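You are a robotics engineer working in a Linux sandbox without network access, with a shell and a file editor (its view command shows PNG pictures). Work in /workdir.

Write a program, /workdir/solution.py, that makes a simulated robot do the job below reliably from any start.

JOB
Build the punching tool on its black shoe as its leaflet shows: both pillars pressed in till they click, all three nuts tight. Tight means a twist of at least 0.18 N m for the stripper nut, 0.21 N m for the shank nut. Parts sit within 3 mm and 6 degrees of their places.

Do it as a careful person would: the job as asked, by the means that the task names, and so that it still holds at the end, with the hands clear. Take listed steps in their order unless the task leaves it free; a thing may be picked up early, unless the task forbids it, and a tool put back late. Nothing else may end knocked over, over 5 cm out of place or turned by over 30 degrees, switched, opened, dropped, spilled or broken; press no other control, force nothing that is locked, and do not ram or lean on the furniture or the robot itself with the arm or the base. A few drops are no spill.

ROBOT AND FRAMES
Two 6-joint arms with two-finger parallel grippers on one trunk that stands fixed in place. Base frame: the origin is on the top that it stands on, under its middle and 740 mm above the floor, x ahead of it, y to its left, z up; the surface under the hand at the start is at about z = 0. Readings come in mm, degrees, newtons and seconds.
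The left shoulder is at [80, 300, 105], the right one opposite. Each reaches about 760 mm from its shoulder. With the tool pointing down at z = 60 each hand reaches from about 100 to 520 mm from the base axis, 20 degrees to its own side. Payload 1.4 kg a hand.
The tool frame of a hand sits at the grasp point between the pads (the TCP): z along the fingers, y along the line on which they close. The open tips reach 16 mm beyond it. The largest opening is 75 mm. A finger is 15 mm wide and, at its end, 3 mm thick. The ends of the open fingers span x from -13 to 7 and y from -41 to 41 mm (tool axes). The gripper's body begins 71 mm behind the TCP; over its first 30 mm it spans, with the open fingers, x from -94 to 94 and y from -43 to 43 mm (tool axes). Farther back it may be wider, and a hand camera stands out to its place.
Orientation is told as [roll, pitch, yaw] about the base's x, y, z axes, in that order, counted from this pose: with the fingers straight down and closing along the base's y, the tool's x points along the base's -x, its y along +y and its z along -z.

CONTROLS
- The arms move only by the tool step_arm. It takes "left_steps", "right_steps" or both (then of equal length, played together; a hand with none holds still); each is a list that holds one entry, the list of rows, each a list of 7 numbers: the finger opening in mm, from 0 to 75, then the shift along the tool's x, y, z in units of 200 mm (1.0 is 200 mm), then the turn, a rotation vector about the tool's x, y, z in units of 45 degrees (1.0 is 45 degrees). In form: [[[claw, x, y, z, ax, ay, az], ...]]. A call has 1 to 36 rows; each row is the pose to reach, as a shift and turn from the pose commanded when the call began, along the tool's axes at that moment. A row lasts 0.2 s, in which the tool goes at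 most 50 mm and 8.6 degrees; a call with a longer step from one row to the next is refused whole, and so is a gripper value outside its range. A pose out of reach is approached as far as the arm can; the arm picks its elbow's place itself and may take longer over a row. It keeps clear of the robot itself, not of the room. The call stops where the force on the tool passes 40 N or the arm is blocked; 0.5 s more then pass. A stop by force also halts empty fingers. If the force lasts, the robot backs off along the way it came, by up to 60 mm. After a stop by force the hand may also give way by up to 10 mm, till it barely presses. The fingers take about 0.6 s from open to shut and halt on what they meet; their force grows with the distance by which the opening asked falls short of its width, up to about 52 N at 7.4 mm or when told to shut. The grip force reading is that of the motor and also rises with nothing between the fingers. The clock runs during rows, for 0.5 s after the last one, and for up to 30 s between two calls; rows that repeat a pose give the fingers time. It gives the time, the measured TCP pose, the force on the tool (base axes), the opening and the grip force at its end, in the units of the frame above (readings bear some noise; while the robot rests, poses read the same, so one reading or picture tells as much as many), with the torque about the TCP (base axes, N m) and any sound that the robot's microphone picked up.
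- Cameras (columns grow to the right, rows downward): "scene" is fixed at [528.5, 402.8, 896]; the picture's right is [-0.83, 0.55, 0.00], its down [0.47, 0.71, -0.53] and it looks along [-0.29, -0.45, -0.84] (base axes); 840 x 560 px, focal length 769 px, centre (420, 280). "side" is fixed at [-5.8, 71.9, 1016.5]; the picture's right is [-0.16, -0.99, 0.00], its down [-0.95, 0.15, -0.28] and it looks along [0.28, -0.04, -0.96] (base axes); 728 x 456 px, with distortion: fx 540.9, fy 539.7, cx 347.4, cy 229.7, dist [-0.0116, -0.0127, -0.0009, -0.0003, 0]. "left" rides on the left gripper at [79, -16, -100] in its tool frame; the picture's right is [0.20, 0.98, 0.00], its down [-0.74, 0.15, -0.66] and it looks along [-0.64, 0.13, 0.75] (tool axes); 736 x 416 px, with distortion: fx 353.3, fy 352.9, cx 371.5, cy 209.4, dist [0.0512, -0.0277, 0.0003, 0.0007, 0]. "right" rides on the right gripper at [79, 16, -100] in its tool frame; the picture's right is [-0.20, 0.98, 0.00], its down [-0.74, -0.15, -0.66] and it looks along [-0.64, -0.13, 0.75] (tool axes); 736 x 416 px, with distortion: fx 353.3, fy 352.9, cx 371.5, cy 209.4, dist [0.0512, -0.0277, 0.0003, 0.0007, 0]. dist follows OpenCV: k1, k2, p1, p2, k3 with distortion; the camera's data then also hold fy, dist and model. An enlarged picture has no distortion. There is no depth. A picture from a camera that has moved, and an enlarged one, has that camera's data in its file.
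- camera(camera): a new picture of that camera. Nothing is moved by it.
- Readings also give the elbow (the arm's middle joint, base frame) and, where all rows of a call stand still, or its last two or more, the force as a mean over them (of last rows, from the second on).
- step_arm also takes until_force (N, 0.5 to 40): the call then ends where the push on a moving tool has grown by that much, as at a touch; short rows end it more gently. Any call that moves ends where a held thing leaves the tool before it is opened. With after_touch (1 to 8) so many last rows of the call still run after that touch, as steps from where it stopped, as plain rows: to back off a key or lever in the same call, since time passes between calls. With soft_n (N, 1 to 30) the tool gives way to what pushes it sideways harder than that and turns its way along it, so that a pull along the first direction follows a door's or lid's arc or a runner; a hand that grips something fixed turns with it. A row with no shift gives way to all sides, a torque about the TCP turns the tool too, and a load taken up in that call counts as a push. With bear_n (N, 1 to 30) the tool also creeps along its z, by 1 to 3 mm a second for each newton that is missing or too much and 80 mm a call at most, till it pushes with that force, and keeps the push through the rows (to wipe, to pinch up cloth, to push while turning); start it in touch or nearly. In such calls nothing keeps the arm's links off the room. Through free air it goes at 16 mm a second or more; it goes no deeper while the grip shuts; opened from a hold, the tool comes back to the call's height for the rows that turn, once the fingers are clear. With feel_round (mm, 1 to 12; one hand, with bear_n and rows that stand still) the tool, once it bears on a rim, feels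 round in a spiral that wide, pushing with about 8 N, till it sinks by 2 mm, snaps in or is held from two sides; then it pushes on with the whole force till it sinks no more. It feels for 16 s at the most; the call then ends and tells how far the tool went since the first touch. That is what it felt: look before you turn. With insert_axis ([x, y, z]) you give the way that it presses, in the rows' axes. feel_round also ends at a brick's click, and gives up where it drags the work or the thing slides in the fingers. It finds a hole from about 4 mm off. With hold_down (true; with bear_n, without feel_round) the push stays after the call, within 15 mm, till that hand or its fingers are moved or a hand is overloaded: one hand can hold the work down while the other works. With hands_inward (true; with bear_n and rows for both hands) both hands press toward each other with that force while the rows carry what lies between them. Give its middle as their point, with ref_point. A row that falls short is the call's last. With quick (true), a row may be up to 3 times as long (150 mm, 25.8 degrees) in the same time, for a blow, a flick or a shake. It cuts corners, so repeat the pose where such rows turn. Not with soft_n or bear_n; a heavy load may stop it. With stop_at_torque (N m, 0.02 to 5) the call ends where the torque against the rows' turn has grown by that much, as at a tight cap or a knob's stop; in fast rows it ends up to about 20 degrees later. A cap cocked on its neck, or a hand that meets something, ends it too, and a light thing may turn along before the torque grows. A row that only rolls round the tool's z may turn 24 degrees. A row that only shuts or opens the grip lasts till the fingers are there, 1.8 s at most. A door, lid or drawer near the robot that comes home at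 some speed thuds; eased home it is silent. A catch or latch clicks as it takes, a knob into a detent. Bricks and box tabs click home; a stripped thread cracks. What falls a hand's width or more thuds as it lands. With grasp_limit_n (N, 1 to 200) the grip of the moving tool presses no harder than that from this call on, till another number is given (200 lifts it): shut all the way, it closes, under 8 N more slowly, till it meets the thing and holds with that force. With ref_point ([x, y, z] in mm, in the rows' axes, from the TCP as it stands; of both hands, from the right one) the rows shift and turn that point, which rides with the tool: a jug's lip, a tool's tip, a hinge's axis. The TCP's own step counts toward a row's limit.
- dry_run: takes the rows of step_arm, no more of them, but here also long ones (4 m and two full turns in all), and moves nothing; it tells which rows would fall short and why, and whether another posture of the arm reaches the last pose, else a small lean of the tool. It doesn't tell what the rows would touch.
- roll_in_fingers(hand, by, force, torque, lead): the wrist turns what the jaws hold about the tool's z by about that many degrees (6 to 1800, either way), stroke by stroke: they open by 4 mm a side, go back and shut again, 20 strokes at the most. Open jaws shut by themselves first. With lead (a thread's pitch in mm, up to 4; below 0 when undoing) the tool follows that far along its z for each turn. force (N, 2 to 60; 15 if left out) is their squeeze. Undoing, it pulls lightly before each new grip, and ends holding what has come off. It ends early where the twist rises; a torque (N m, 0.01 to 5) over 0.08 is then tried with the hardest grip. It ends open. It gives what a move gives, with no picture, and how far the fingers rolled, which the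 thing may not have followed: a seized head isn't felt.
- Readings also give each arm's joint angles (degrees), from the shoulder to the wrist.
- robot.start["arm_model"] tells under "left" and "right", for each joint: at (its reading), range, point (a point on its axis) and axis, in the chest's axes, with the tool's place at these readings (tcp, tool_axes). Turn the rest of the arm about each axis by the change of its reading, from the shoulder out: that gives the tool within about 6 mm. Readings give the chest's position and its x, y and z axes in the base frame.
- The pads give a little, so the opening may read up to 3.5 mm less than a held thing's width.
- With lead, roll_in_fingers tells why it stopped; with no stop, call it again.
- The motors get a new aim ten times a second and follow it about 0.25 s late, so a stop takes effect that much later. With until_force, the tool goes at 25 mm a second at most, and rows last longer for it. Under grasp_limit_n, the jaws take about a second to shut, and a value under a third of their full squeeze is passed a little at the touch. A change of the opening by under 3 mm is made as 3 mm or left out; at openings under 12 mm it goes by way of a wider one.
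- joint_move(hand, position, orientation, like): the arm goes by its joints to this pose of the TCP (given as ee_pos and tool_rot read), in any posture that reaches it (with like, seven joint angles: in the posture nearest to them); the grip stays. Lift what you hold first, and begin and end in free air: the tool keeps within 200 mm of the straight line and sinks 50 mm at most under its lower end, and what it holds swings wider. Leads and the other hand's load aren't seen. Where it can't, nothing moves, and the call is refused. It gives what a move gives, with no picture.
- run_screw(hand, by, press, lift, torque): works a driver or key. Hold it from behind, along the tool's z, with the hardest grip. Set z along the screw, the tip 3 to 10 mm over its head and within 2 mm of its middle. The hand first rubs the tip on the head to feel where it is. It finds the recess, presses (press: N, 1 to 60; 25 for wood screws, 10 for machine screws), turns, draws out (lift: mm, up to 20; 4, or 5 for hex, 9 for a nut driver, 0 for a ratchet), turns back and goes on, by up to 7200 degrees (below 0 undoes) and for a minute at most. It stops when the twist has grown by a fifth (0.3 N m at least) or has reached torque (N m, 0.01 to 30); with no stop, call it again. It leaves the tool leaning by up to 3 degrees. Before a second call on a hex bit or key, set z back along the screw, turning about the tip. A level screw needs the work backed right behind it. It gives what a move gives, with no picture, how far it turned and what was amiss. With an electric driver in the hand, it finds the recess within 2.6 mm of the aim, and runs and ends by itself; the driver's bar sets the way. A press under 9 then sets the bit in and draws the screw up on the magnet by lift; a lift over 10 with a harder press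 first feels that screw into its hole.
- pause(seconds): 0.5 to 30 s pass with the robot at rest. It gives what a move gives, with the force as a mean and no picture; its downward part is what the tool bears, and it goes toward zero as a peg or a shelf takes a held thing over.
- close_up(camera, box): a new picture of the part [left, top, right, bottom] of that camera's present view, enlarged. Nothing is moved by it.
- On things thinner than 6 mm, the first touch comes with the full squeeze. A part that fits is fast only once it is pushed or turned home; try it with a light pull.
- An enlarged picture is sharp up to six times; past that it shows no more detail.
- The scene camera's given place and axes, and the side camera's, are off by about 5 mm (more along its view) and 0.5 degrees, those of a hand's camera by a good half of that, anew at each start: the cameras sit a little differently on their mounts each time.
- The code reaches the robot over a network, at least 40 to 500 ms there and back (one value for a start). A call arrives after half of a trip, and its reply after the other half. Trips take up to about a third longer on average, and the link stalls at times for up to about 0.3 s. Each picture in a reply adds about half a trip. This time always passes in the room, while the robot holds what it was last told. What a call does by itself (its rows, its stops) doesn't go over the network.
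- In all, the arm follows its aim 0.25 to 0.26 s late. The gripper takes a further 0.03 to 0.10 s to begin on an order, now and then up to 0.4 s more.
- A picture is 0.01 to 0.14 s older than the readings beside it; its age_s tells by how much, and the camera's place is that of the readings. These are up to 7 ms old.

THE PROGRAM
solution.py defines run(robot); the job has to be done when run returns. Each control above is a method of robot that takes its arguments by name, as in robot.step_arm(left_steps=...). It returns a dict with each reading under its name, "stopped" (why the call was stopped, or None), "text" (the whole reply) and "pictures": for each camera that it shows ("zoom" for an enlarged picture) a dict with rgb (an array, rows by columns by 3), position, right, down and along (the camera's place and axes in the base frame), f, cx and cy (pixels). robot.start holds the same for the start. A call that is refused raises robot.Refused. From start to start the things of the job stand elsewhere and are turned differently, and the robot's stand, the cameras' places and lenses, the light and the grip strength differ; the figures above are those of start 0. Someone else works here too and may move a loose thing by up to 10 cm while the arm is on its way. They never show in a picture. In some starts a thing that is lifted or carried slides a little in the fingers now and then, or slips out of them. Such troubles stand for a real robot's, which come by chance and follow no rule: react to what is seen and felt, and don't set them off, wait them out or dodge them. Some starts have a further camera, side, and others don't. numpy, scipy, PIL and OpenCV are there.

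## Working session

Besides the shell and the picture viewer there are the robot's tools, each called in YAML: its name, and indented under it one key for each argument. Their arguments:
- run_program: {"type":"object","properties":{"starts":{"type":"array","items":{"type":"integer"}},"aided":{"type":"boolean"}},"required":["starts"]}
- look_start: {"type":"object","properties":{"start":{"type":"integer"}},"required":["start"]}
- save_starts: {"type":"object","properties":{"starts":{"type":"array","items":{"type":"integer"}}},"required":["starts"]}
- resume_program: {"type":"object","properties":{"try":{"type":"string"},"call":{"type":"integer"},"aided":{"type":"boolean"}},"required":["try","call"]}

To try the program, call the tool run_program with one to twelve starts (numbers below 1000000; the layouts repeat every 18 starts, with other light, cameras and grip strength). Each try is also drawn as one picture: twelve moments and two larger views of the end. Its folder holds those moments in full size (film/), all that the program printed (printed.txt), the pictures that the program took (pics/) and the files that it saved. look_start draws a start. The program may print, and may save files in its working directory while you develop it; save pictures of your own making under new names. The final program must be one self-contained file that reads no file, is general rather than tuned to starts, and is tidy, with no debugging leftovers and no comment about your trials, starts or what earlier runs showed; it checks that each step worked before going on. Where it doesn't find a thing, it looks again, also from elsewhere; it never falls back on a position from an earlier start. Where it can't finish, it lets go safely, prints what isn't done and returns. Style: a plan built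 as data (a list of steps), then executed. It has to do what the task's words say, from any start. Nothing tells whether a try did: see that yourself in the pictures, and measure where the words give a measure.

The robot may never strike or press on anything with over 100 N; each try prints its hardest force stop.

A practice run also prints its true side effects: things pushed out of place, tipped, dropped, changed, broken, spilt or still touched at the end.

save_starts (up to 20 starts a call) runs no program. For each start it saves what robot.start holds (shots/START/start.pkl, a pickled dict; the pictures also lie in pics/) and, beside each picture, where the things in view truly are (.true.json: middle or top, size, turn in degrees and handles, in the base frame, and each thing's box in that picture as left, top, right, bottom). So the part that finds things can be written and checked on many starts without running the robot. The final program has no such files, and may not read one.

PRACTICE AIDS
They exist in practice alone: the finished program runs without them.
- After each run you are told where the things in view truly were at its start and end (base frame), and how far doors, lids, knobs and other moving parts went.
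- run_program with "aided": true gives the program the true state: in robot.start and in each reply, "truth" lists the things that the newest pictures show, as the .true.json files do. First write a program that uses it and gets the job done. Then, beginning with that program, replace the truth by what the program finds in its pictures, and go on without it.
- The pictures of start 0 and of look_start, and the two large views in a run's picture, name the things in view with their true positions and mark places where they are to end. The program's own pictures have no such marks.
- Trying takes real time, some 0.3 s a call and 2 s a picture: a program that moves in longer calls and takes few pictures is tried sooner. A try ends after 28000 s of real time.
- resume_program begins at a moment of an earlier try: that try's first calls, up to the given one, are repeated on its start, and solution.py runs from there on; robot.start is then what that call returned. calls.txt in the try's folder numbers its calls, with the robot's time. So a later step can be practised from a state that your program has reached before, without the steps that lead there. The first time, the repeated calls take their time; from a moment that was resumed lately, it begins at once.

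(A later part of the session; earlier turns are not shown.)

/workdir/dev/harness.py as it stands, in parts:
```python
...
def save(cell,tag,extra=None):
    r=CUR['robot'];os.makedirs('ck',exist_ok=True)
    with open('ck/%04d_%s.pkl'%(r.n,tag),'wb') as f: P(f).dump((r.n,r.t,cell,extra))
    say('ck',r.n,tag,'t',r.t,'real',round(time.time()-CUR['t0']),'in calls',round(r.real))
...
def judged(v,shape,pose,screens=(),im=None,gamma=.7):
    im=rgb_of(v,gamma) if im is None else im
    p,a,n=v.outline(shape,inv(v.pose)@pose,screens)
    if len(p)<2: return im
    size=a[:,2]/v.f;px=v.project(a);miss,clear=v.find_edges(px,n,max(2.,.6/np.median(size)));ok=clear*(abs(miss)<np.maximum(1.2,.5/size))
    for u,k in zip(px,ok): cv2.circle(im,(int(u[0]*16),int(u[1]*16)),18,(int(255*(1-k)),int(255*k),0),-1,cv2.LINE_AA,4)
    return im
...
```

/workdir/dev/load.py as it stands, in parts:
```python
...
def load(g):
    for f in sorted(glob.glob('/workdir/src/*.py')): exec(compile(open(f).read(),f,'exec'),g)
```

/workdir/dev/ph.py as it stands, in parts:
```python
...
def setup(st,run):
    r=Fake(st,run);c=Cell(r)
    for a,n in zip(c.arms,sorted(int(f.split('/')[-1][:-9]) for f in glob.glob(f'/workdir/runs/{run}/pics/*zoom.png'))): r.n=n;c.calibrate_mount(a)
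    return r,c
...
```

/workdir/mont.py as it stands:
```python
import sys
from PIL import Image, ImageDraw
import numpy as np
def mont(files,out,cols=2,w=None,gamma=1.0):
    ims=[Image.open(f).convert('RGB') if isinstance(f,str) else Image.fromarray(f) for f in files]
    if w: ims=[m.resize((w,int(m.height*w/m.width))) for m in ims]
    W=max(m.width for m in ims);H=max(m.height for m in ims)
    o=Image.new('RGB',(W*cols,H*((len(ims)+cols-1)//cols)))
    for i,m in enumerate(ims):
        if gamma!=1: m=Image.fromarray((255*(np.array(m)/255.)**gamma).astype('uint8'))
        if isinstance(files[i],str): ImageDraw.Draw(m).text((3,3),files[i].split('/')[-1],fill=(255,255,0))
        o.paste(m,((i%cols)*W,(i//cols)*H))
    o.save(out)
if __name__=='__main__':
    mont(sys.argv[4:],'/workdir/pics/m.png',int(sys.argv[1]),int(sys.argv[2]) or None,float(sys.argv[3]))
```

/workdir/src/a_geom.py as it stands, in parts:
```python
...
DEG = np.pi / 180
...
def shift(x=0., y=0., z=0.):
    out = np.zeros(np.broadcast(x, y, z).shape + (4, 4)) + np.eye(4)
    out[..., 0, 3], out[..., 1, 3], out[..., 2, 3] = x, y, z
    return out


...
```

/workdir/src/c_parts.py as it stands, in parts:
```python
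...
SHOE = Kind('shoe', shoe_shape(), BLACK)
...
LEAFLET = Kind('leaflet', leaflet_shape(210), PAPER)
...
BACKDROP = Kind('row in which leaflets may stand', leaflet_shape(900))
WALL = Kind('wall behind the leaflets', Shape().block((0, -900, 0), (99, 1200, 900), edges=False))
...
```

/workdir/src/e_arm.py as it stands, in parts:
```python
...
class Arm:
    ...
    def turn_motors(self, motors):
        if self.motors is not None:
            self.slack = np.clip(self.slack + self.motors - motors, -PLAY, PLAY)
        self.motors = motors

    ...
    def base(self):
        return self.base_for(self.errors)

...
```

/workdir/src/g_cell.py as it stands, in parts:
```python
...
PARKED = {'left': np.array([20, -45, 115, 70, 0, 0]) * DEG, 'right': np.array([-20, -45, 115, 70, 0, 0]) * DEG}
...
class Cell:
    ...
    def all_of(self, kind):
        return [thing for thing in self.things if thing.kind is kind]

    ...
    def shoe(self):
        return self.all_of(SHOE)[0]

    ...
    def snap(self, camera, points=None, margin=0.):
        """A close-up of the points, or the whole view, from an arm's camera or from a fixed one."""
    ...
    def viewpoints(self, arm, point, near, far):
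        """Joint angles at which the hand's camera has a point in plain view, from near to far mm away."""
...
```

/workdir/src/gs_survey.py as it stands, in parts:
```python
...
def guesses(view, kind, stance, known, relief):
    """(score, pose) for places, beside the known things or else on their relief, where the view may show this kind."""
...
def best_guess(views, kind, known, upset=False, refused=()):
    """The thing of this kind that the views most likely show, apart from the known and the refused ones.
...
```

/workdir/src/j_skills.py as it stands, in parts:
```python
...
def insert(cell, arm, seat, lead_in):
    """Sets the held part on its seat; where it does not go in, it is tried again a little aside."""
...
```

View /workdir/runs/066_start155/pics/000_scene.png

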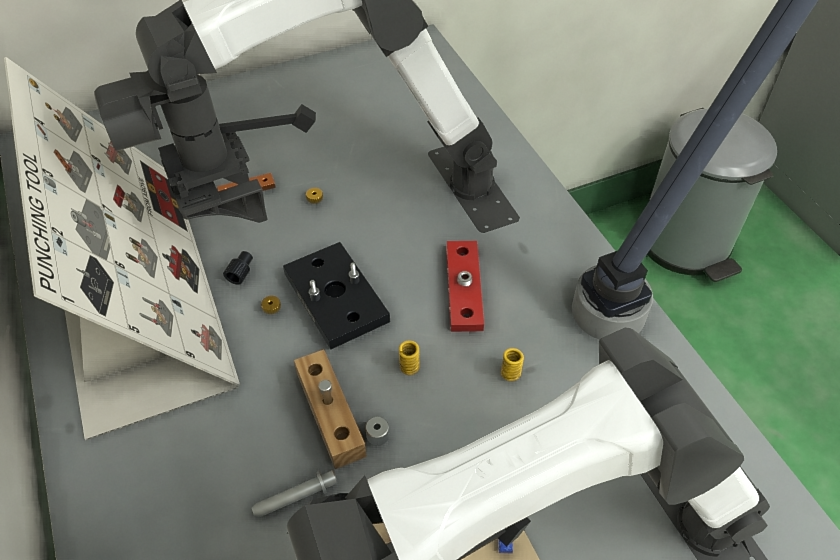

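```bash
cd /workdir; cat dev/ph.py; head -40 runs/066_start155/calls.txt | cut -c1-200; ls runs/066_start155; cat src/k_plan.py
```

```text
from harness import *
def pic(run,n):
    d=json.load(open(f'/workdir/runs/{run}/pics/{n:03d}_zoom.json'));d['rgb']=np.array(Image.open(f'/workdir/runs/{run}/pics/{n:03d}_zoom.png').convert('RGB'));return d
class Fake:
    Refused=Exception
    def __init__(s,st,run): s.start=pickle.load(open(f'/workdir/shots/{st}/start.pkl','rb'));s.run=run;s.n=1
    def close_up(s,**k): return {'pictures':{'zoom':pic(s.run,s.n)}}
def setup(st,run):
    r=Fake(st,run);c=Cell(r)
    for a,n in zip(c.arms,sorted(int(f.split('/')[-1][:-9]) for f in glob.glob(f'/workdir/runs/{run}/pics/*zoom.png'))): r.n=n;c.calibrate_mount(a)
    return r,c
if __name__=='__main__':
  ims=[]
  for st,k,ns in((148,1,(640,644,647)),(151,0,(899,903,906))):
    r,c=setup(st,f'063_start{st}');a=c.arms[k]
    for n in ns:
        r.n=n;v=c.snap(a,np.zeros((2,3)))
        if n==ns[0]:
            tilt=angle_between(a.tool[:3,2],-UP);g=min((g for g in grasps_for(PUNCH)),key=lambda g:abs(g.tilt-tilt));print('tilt',tilt/DEG,g.tilt/DEG)
        hold=inv(g.hand);middle=hold[:3,:3]@PUNCH.middle+hold[:3,3];o=[]
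        for sw,opt in [(0,([4,2,4,.008,.015,.015],4))]+[(s,([8,1,8,.008,.15,.015],16,WIDE)) for s in np.linspace(-.3,.3,7)]:
            s=Sighting(v,PUNCH.shape,(),lambda x:inv(a.mount)@about(middle,x)@hold);x,_=fit([s],[0,0,0,0,sw,0],*opt)
            o.append((s.support-.15*abs(x[4]),s.count,x))
        print(st,n,[(round(float(p),2),q,round(float(x[4]),2)) for p,q,x in o])
        for j,x in enumerate((o[0][2],max(o[1:],key=lambda t:t[0])[2])):
            f=f'/tmp/h{n}_{j}.png';Image.fromarray(judged(v,PUNCH.shape,a.tool@about(middle,x)@hold)).save(f);ims.append(f)
  os.system('/workdir/dev/py /workdir/mont.py 4 460 1 '+' '.join(ims))
1 0.1 s close_up
2 0.5 s dry_run
3 2.5 s step_arm
4 2.6 s close_up
5 3.0 s dry_run
6 5.2 s step_arm
7 5.2 s close_up
8 5.3 s close_up
9 5.8 s close_up
10 6.0 s close_up
11 9.0 s joint_move
12 9.8 s joint_move
13 9.9 s close_up
14 10.2 s close_up
15 10.5 s close_up
16 10.6 s close_up
17 11.1 s close_up
18 11.2 s close_up
19 14.4 s joint_move
20 15.2 s joint_move
21 15.3 s close_up
22 15.6 s close_up
23 15.9 s close_up
24 16.0 s close_up
25 16.5 s close_up
26 16.6 s close_up
27 19.6 s joint_move
28 20.4 s joint_move
29 20.5 s close_up
30 20.8 s close_up
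31 21.1 s close_up
32 21.4 s close_up
33 21.9 s close_up
34 22.0 s close_up
35 25.1 s joint_move
36 25.9 s joint_move
37 26.0 s close_up
38 26.3 s close_up
39 26.6 s close_up
40 26.7 s close_up
calls.txt
film
film.png
pics
printed.txt
solution.py


# ---------------------------------------------------------------- the steps of the job

def confirm(cell, thing, lead_in, arm=None):
    """Looks whether a part sits on its seat, first with this arm as it stands. If not, it is loose or missing."""
    look = functools.partial(cell.check_seat, thing=thing, lead_in=lead_in, looks=[])
    if not (arm and look(arm)) and not inspect(cell, thing, look, tries=3):
        cell.lose(thing)


def look_on_seats(cell, kind, lead_in):
    """A part that went missing over a seat may have fallen right onto it."""
    for seat in cell.seats:
        thing = Thing(kind, cell.shoe.pose @ seat)
        if kind in missing(cell) and norm((thing.middle - cell.last_seen)[:2]) < 35:
            thing.seat = seat
            cell.things.append(thing)
            try:
                confirm(cell, thing, lead_in)
            except Trouble:
                cell.lose(thing)
                raise


def mount(cell, kind, count, seats, lead_in):
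    """Brings parts of this kind to the seats till count of them sit there; they begin to enter lead_in mm higher."""
    for thing in cell.fitted(kind) if len(cell.fitted(kind)) == count else ():
        confirm(cell, thing, lead_in)
    for _ in range(15):
        cell.seats = [seat for seat in seats
                      if not any(np.allclose(seat[:2, 3], thing.seat[:2, 3]) for thing in cell.fitted(kind))]
        look_on_seats(cell, kind, lead_in)
        if len(cell.fitted(kind)) == count:
            return cell.tried.clear()
        find_parts(cell)
        parts = [thing for thing in cell.loose() if thing.kind is kind]
        leg = next_leg(cell, [part for part in parts if part.propped] or parts, lead_in)
        cell.tried.append((leg.arm, leg.grasp.tilt))
        if not take(cell, leg.arm, leg.thing, leg.grasp):
            continue
        if leg.end.seat is None:
            set_down(cell, leg.arm, [leg.end.pose])
        else:
            insert(cell, leg.arm, leg.end.seat, lead_in)
            confirm(cell, leg.thing, lead_in, leg.arm)
    raise Trouble(f'the {kind.name} does not get to its seat')


def tighten(cell, kind, height, pitch, torque):
    for nut in cell.fitted(kind):
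        if not nut.fast:
            screw_down(cell, nut, shift(*nut.seat[:2, 3], height), pitch, torque)


def click_in(cell, height):
    for pillar in cell.fitted(PILLAR):
        if not pillar.fast and not cell.clicked:
            press_home(cell, pillar)
        pillar.seat, pillar.fast = shift(*pillar.seat[:2, 3], height), True
        pillar.pose = cell.shoe.pose @ pillar.seat


def clear_hands(cell):
    for arm in cell.arms:
        cell.park(arm)


def recover(cell):
    """Gets both hands free and empty after a step has gone wrong."""
    for arm in cell.arms:
        arm.reset_aim()
        if arm.has_lost_hold:
            cell.lose(arm.held)
            arm.held = None
        if not arm.held and 3 < arm.width < 65 and arm.opening < 3:
            arm.grip(arm.width + 10)
        cell.retreat(arm)
        if arm.held:
            set_down(cell, arm, free_rests(cell, arm.held, arm.grasp.tilt))
    clear_hands(cell)
    if cell.shoe_in_doubt:
        find_shoe_again(cell)


def give_up(cell):
    """Ends with empty hands; a part for which no place is found is lowered onto what is below it."""
        recover(cell)
    for arm in cell.arms:
        if arm.held:
                for _ in range(1 + int(arm.held.middle[2] / 70)):
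                    sink(arm, 3, 70)
                let_go(arm, APPROACH)


Step = collections.namedtuple('Step', 'what action arguments', defaults=[()])
STUDS = [shift(0, sign * STUD_Y, 50) for sign in (-1, 1)]
BORES = [shift(sign * BORE_X, 0, 6) for sign in (-1, 1)]
COLLARS = [shift(sign * BORE_X, 0, 24) for sign in (-1, 1)]

PLAN = [
    Step('find the shoe', get_bearings),
    Step('find the parts', find_parts),
    Step('set the die into the shoe', mount, (DIE, 1, [shift(z=10)], 10)),
    Step('lay the stripper bar on the studs', mount, (BAR, 1, [shift(z=34) @ turn('z', np.pi / 2)], 21)),
    Step('put on the first stripper nut', mount, (NUT, 1, STUDS, 5)),
    Step('tighten the first stripper nut', tighten, (NUT, 44, 1., .18)),
    Step('put on the second stripper nut', mount, (NUT, 2, STUDS, 5)),
    Step('tighten the second stripper nut', tighten, (NUT, 44, 1., .18)),
    Step('stand the first pillar in its bore', mount, (PILLAR, 1, BORES, 14)),
    Step('press the first pillar till it clicks', click_in, (5,)),
    Step('stand the second pillar in its bore', mount, (PILLAR, 2, BORES, 14)),
    Step('press the second pillar till it clicks', click_in, (5,)),
    Step('slip the first spring over its pillar', mount, (SPRING, 1, COLLARS, 80)),
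    Step('slip the second spring over its pillar', mount, (SPRING, 2, COLLARS, 80)),
    Step('slide the punch plate onto the pillars', mount, (PLATE, 1, [shift(z=68)], 36)),
    Step('drop the punch through the plate', mount, (PUNCH, 1, [shift(z=39)], 55)),
    Step('put on the shank nut', mount, (SHANK, 1, [shift(z=91)], 13)),
    Step('tighten the shank nut', tighten, (SHANK, 85, 1.5, .21)),
    Step('take the hands clear', clear_hands),
]
ATTEMPTS = 8


def carry_out(cell, step):
    """Tries a step, and again after putting right what went wrong. Tells whether it got done."""
    for attempt in range(ATTEMPTS):
        try:
            if attempt:
                recover(cell)
            if attempt == 2:
                check_parts(cell)
            step.action(cell, *step.arguments)
            return True
        except Exception as trouble:  # whatever it was, the hands must be freed before the program ends
            print(f'{step.what}: {trouble}')
    return False


def run(robot):
    cell = Cell(robot)
    for done, step in enumerate(PLAN):
        if not carry_out(cell, step):
            give_up(cell)
            print('Not done:', '; '.join(step.what for step in PLAN[done:]))
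            return
    print('The punching tool is built.')
```

save_starts:
  starts: [155]

```text
shots/155: start.pkl, pics/000_scene.true.json, pics/000_right.true.json, pics/000_left.true.json, pics/000_side.true.json
```

```bash
cd /workdir; cat > /tmp/a.py <<'E'
import sys;sys.path.insert(0,'/workdir/dev')
from ph import *
r,c=setup(155,'066_start155')
for a in c.arms: print(a.name,a.joints/DEG, a.base[:3,3])
for t in json.load(open('/workdir/shots/155/pics/000_scene.true.json')): print(t) if isinstance(t,str) else print({k:t[k] for k in t if k!='box'})
E
dev/py /tmp/a.py 2>&1 | cut -c1-220; sed -n 1,140p src/e_arm.py; sed -n 95,151p src/c_parts.py; dev/py /workdir/mont.py 2 700 1 runs/066_start155/pics/00[89]_zoom.png runs/066_start155/pics/01[45]_zoom.png
```

```text
left [-0.41 25.83 77.5  78.28  0.32 -0.42] [ 60. 300. 105.]
right [ 0.45 26.68 73.9  81.93 -0.22  0.45] [  60. -300.  105.]
time_s
things


# ---------------------------------------------------------------- driving an arm

FRICTION_LAG = np.array([.15, .2, .25, .25, .2, .17]) * DEG
STIFFNESS = np.array([80, 80, 80, 40, 10, 10])  # N m a radian
PLAY = np.array([.11, 0, 0, 0, 0, 0]) * DEG
ERROR_USUAL = np.r_[np.zeros(6), np.array([0, .05, .3, .2]) * DEG, np.zeros(5)]
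ERROR_SPREAD = np.r_[np.array([.5, .7, .7, 2, 2, 2, .04, .05, .2, .2]) * DEG, 7, 7, 2, .6 * DEG, .6 * DEG]
LINK_WEIGHTS = [(1, (0, 0, 130), -11.8 * UP), (2, (-45, 0, 130), -9.8 * UP), (3, (0, 0, 40), -4.4 * UP),
                (4, (0, 0, 20), -3.9 * UP), (5, (-35, 0, -95), -6.9 * UP)]
UPPER_ARM_SHAPE = Shape(99.).lathe([(48, -30), (48, UPPER_ARM + 40)])
FOREARM_SHAPE = Shape(99.).lathe([(45, -30), (45, FOREARM[1] + 30)], x=-55)


def joint_torques(q, loads):
    """What these loads (link, place on it, force in N) put on each joint, in N m."""
    frames = links(np.eye(4), q)
    out = np.zeros(np.shape(q))
    for link, place, force in loads:
        point = carry(frames[link], np.array([place]))[..., 0, :]
        for joint, axis in enumerate((2, 1, 1, 1, 0, 2)[:link + 1]):
            frame = frames[min(joint, 4)]
            out[..., joint] += np.sum(np.cross(point - frame[..., :3, 3], force) * frame[..., :3, axis], -1) / 1000
    return out


GUARDED_HAND = np.vstack([beads((-84, -36, -69), (-13, -36, -69), (-13, 36, -69), (-84, 36, -69), radius=25, pitch=40),
                          beads((-20, -25, -35), (-20, 25, -35), radius=18, pitch=60),
                          [(-8, -21, 6, 6), (-8, 21, 6, 6), (-44, 0, -140, 21)]])
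GUARDED_POLE = np.vstack([[(0, 0, 38, 55)], beads((-2, 0, 80), (-142, 0, 460), radius=32, pitch=35)])
GUARDED_FOOT = beads((0, -75, -95), (0, 75, -95), radius=54, pitch=35)
GUARDED_TURRET = np.vstack([[(25, 0, 0, 48)], beads((0, 0, -90), (0, 0, 27), radius=45, pitch=30)])
GUARDED_UPPER_ARM = beads((-4, 0, 35), (-4, 0, 260), radius=48, pitch=35)


def guard_room(side, motors):
    """About how many mm the hand has left before the robot stops it short of its own body."""
    def placed(frame, balls):
        return carry(frame, balls[:, :3]), balls[:, 3]

    def apart(one, other):
        squares = sum((one[0][..., :, None, k] - other[0][..., None, :, k]) ** 2 for k in range(3))
        return (np.sqrt(squares) - one[1][:, None] - other[1]).min((-1, -2))

    shoulder = shift(*SHOULDERS[side])
    turret, upper, _, wrist, _, tool = links(shoulder, motors)
    hand = placed(tool, np.vstack([GUARDED_HAND, (78, CAMERA_Y[side], -113, 17)]))
    wrist = placed(wrist, np.array([(0, 0, 45, 42)]))
    trunk = placed(np.eye(4), GUARDED_POLE), placed(turret, GUARDED_TURRET)
    return np.min([apart(*pair) for pair in itertools.product((hand, wrist), trunk)]
                  + [apart(hand, placed(upper, GUARDED_UPPER_ARM)), apart(hand, placed(shoulder, GUARDED_FOOT))], 0)


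class Arm:
    """One arm. Its readings are off by errors: six joint offsets, four sags, its base's shift and lean."""

    def __init__(self, robot, name):
        self.robot, self.name = robot, name
        self.errors, self.given_base = ERROR_USUAL, shift(*SHOULDERS[name])
        self.held = self.grasp = None  # the thing in the fingers, and the way it is held
        self.hold = self.gripped = None  # its pose in the tool frame: as last seen, and as it was gripped
        self.heard = ''
        self.barred = np.zeros((0, 6))  # joint angles that the robot has turned down
        self.motors, self.slack = None, np.zeros(6)  # slack: where the links lie within their gears' play
        self.take_in(robot.start)
        self.aim, self.opening = self.motors, 75.
        self.lens = Lens(robot.start['pictures'][name])
        self.mount = self.given_mount = inv(self.reading) @ self.lens.given

    def take_in(self, reply):
        roll, pitch, yaw = np.radians(reply[self.name + '_tool_rot'])
        self.take_reading(shift(*reply[self.name + '_ee_pos'])
                          @ turn('z', yaw) @ turn('y', pitch) @ turn('x', roll) @ TOOL_DOWN)
        self.width, self.force = reply[self.name + '_width'], np.array(reply[self.name + '_force'])
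        self.heard += ' '.join(re.findall('heard: .*', reply.get('text', '')))
        return reply

    def take_reading(self, pose):
        self.reading = pose
        self.turn_motors(joints_for(self.given_base, pose))
        if self.held:
            self.held.pose = self.tool @ self.hold

    def turn_motors(self, motors):
        if self.motors is not None:
            self.slack = np.clip(self.slack + self.motors - motors, -PLAY, PLAY)
        self.motors = motors

    def error(self, q, errors=None):
        errors = self.errors if errors is None else errors
        return errors[:6] + np.r_[0, errors[6:10], 0] * joint_torques(q, LINK_WEIGHTS)

    def spare(self, q):
        """By how many radians the arm is clear of its ends, its own body and what is barred, at true joint angles."""
        motors = q - self.errors[:6]
        spare = np.array(np.minimum(joint_room(q) + 2 * DEG, joint_room(motors)))
        near = spare > -9 * DEG
        barred = norm(q[near][:, None] - self.barred, axis=2).min(1, initial=9) - 4 * DEG
        spare[near] = np.min([spare[near], barred, (2 + guard_room(self.name, motors[near]) / 3) * DEG], 0)
        return spare

    def base_for(self, errors):
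        return self.given_base @ nudge(np.r_[errors[10:], 0])

    @property
    def base(self):
        return self.base_for(self.errors)

    @property
    def joints(self):
        return self.motors + self.slack + self.error(self.motors)

    @property
    def tool(self):
        return forward(self.base, self.joints)

    @property
    def eye(self):
        return self.tool @ self.mount

    @property
    def has_lost_hold(self):
        return self.held and self.width < self.grasp.width - 7

    def lens_at(self, q):
        """The hand's camera as it would stand at these joint angles."""
        lens = copy.copy(self.lens)
        lens.pose = forward(self.base, q) @ self.mount
        lens.screens = [(hand_shape(round(self.width)), inv(self.mount), 6.)]
        return lens

    def locate(self, view):
        """Gives a new picture of the hand's camera its true pose."""
        self.take_reading(view.given @ inv(self.given_mount))
        view.pose = self.eye

    def screens(self, camera):
        """The arm's own parts as they may hide things from a camera."""
        frames = inv(camera) @ np.array(links(self.base, self.joints))
        self.standing = shift(z=foot)
        self.lying = lying and shift(-self.middle[2], 0, lying[0]) @ turn('y', np.pi / 2 + lying[1] * DEG)
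        overturned = shift(z=self.size[2]) @ turn('x', np.pi)
        self.stances = [self.standing] + [self.lying] * bool(lying) + [overturned] * overturns
        self.usual = self.lying if lies else self.standing


SHOE = Kind('shoe', shoe_shape(), BLACK)
RACK = Kind('rack', rack_shape(), WOOD)
LEAFLET = Kind('leaflet', leaflet_shape(210), PAPER)
DIE = Kind('die', Shape(1.5).lathe([(13, 0), (14, 1), (14, 21), (13, 22)]).ring(4.2, 0).ring(4.2, 22),
           STEEL, .09, [(17.5, 27, 5)], (13.5, 0))
BAR = Kind('stripper bar', bar_shape(), ORANGE, .17, [(5.5, 26, 4)], asides=(-34, -18, 18, 34))
NUT = Kind('stripper nut', nut_shape(), YELLOW, .04, [(8, 25, 5)], (12.6, 0), overturns=True, drop=1.7, knurl=4.5)
PILLAR = Kind('pillar', Shape(1.5).lathe([(8, 0), (8, 14), (13, 14), (13, 18), (8.1, 18), (8.1, 93.5), (6, 99)],
                                         rings=(0, 2, 3, 4, 6)),
              STEEL, .17, [(48, 16, 7), (62, 16, 7), (78, 16, 7)], (14.2, 3.8), asides=(-42, -20, 40), lies=True)
SPRING = Kind('spring', spring_shape(), YELLOW, .04, [(28, 25, 7)], (12.5, 0), drop=5)
PLATE = Kind('punch plate', plate_shape(), RED, .22, [(7.5, 44, 5.5)], (75, 0),
             asides=(-64, -34, -18, 18, 34, 64), handles=[(22, 19, 4)], overturns=True)
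PUNCH = Kind('punch', Shape(1.).lathe([(4, 0), (4, 11), (5, 11), (5, 55), (7.55, 55), (7.55, 64), (6.8, 65)],
                                      rings=(4, 5, 6)).ring(4, 0, weight=2),
             STEEL, .04, [(61, 15, 4.5)], (4, -3.6), foot=4, drop=6)
SHANK = Kind('shank nut', Shape(1.5).lathe([(15, 0), (15, 23), (13.5, 24.5), (9.5, 24.5), (9.5, 43.2), (8.5, 44.2)],
                                           rings=(0, 1, 2, 4, 5)).ring(11.2, 0),
             BLACK, .12, [(14, 29, 7), (37, 18, 7)], (14.5, 0), lies=True, overturns=True, drop=1.7, knurl=11)
POLE = Kind('camera pole', Shape(9.).lathe([(52, 0), (52, 45), (42, 45), (42, 80), (24, 80), (24, 900)]))
FOOT = Kind('foot of an arm', Shape(9.).block((-40, -102, 0), (40, 102, 6)).lathe([(48, 0), (48, 140)]))
BACKDROP = Kind('row in which leaflets may stand', leaflet_shape(900))
WALL = Kind('wall behind the leaflets', Shape().block((0, -900, 0), (99, 1200, 900), edges=False))
SIDE_FENCE = Kind('end of the work place', Shape().block((-400, -99, 0), (900, 0, 700), edges=False))
NEXT_JOB = Kind('things before the next leaflet', Shape().block((-272, -240, 0), (-112, 150, 22), edges=False))
UNSEEN = Kind('room of parts not yet seen', Shape().block((130, -520, 0), (600, 420, 70), edges=False))


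class Thing:
    def __init__(self, kind, pose):
        self.kind, self.pose = kind, pose
        self.seat = None  # its pose in the shoe's frame, once it is fitted
        self.fast = False  # it has clicked in or is screwed tight
        self.propped = False  # it rests on something other than the table
        self.trust = 0.  # by how much another pose has to fit better to replace the measured one

    @property
    def middle(self):
        return self.pose[:3, :3] @ self.kind.middle + self.pose[:3, 3]

    @property
    def corners(self):
        return carry(self.pose, self.kind.shape.corners)

    @property
    def on_its_side(self):
        return abs(self.pose[2, 2]) < .9

    def overlaps(self, things):
        return gaps((self.corners + 2 * self.middle) / 3, 0., things).min() < 0Traceback (most recent call last):
  File "/workdir/mont.py", line 15, in <module>
    mont(sys.argv[4:],'/workdir/pics/m.png',int(sys.argv[1]),int(sys.argv[2]) or None,float(sys.argv[3]))
    ~~~~^^^^^^^^^^^^^^^^^^^^^^^^^^^^^^^^^^^^^^^^^^^^^^^^^^^^^^^^^^^^^^^^^^^^^^^^^^^^^^^^^^^^^^^^^^^^^^^^^
  File "/workdir/mont.py", line 5, in mont
    ims=[Image.open(f).convert('RGB') if isinstance(f,str) else Image.fromarray(f) for f in files]
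         ~~~~~~~~~~^^^
    fp = builtins.open(filename, "rb")
FileNotFoundError: [Errno 2] No such file or directory: 'runs/066_start155/pics/008_zoom.png'
```

View /workdir/pics/m.png

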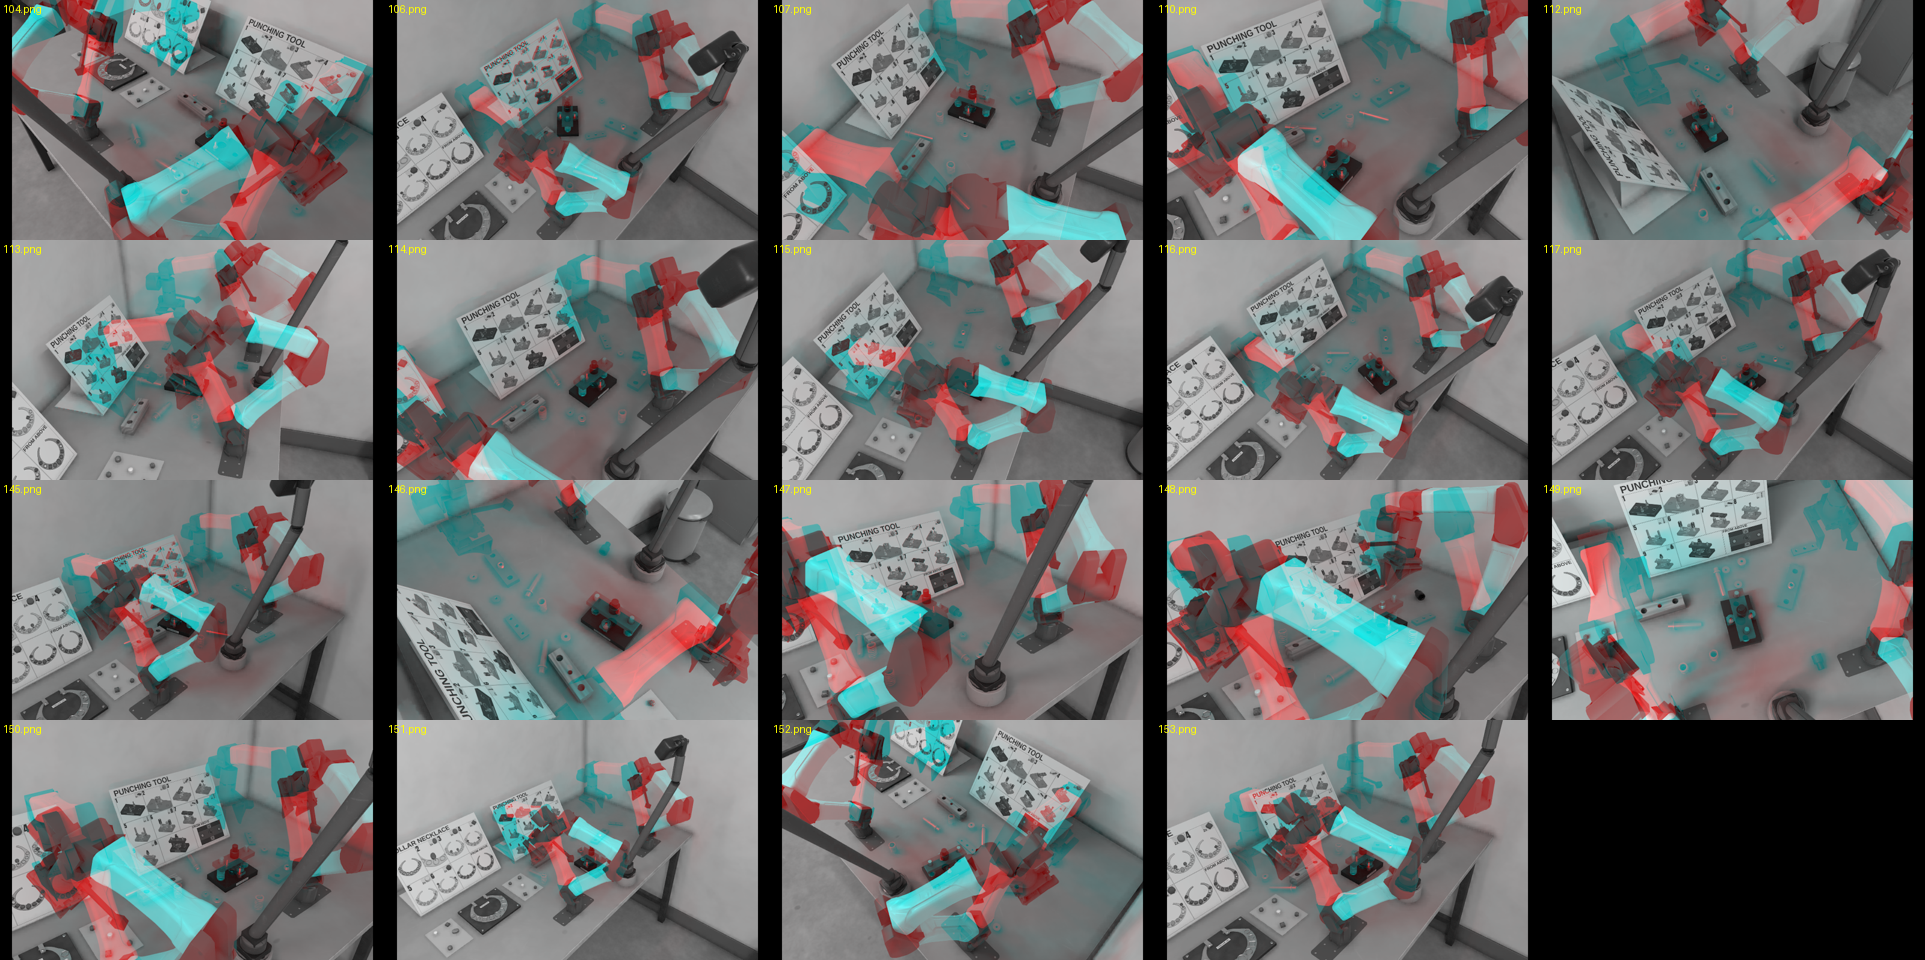

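```bash
cd /workdir; cat > /tmp/a.py <<'E'
import sys;sys.path.insert(0,'/workdir/dev')
from ph import *
r,c=setup(155,'066_start155')
for t in json.load(open('/workdir/shots/155/pics/000_scene.true.json'))['things']:
    if 'leaf' in str(t) or 'shoe' in str(t): print(t)
for a in c.arms: a.turn_motors(PARKED[a.name])
def views(ns):
    o=[]
    for cam,n in zip(c.cameras,ns):
        r.n=n;o.append(c.snap(cam))
    return o
ims=[]
for kind,ns in ((LEAFLET,(8,9)),(SHOE,(10,11))):
    vs=views(ns)
    for v in vs:
        g=sorted(guesses(v,kind,kind.usual,c.things,None),key=lambda g:-g[0])[:5]
        print(kind.name,[(round(float(s),2),p[:2,3].round(),round(np.degrees(np.arctan2(p[1,0],p[0,0])))) for s,p in g])
    t=best_guess(vs,kind,c.things);c.things.append(t);print(t.pose[:3,3])
    for j,v in enumerate(vs):
        f=f'/tmp/h{kind.name}{j}.png';Image.fromarray(judged(v,kind.shape,t.pose)).save(f);ims.append(f)
x = c.all_of(LEAFLET)[0].pose[0, 3] - 15
c.fences.update({BACKDROP: shift(x), WALL: shift(x + LEAFLET.size[0])})
for a in c.arms: print(a.name,len(c.viewpoints(a,c.shoe.middle,190,310)))
os.system('/workdir/dev/py /workdir/mont.py 2 800 1 '+' '.join(ims))
E
dev/py /tmp/a.py 2>&1 | cut -c1-420
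```

```text
{'name': 'die shoe', 'centre': [332.0, -175.0, 28.0], 'size': [150.0, 90.0, 55.0], 'yaw': 96.0, 'tilt': 0, 'foot_top_z': [0.0, 55.0], 'box': [283, 242, 390, 350]}
{'name': 'punching tool leaflet', 'centre': [584.0, -300.0, 133.0], 'size': [420.0, 193.0, 265.0], 'yaw': -91.0, 'tilt': 0, 'foot_top_z': [0.0, 265.0], 'box': [4, 57, 240, 440]}
leaflet [(0.22, array([472., 314.]), 7), (0.2, array([494., 314.]), 12), (0.19, array([472., 314.]), 2), (0.18, array([472., 325.]), 17), (0.18, array([483., 291.]), -3)]
leaflet [(0.37, array([ -50., -175.]), -3), (0.33, array([ 494., -308.]), -3), (0.33, array([ -39., -186.]), 2), (0.27, array([ 494., -330.]), 2), (0.25, array([ -28., -386.]), 7)]
[ -50.  -174.8    0. ]
shoe [(0.15, array([214., 326.]), 37), (0.15, array([-39., 142.]), 0), (0.15, array([-42., 169.]), 5), (0.14, array([-35., 158.]), 9), (0.14, array([-42., 139.]), 177)]
shoe [(0.49, array([ 328., -171.]), 98), (0.44, array([ 332., -171.]), 93), (0.35, array([ 328., -171.]), 103), (0.33, array([ 332., -171.]), 89), (0.27, array([ 332., -175.]), 107)]
[ 328.2 -170.9    0. ]
left 0
right 0
```

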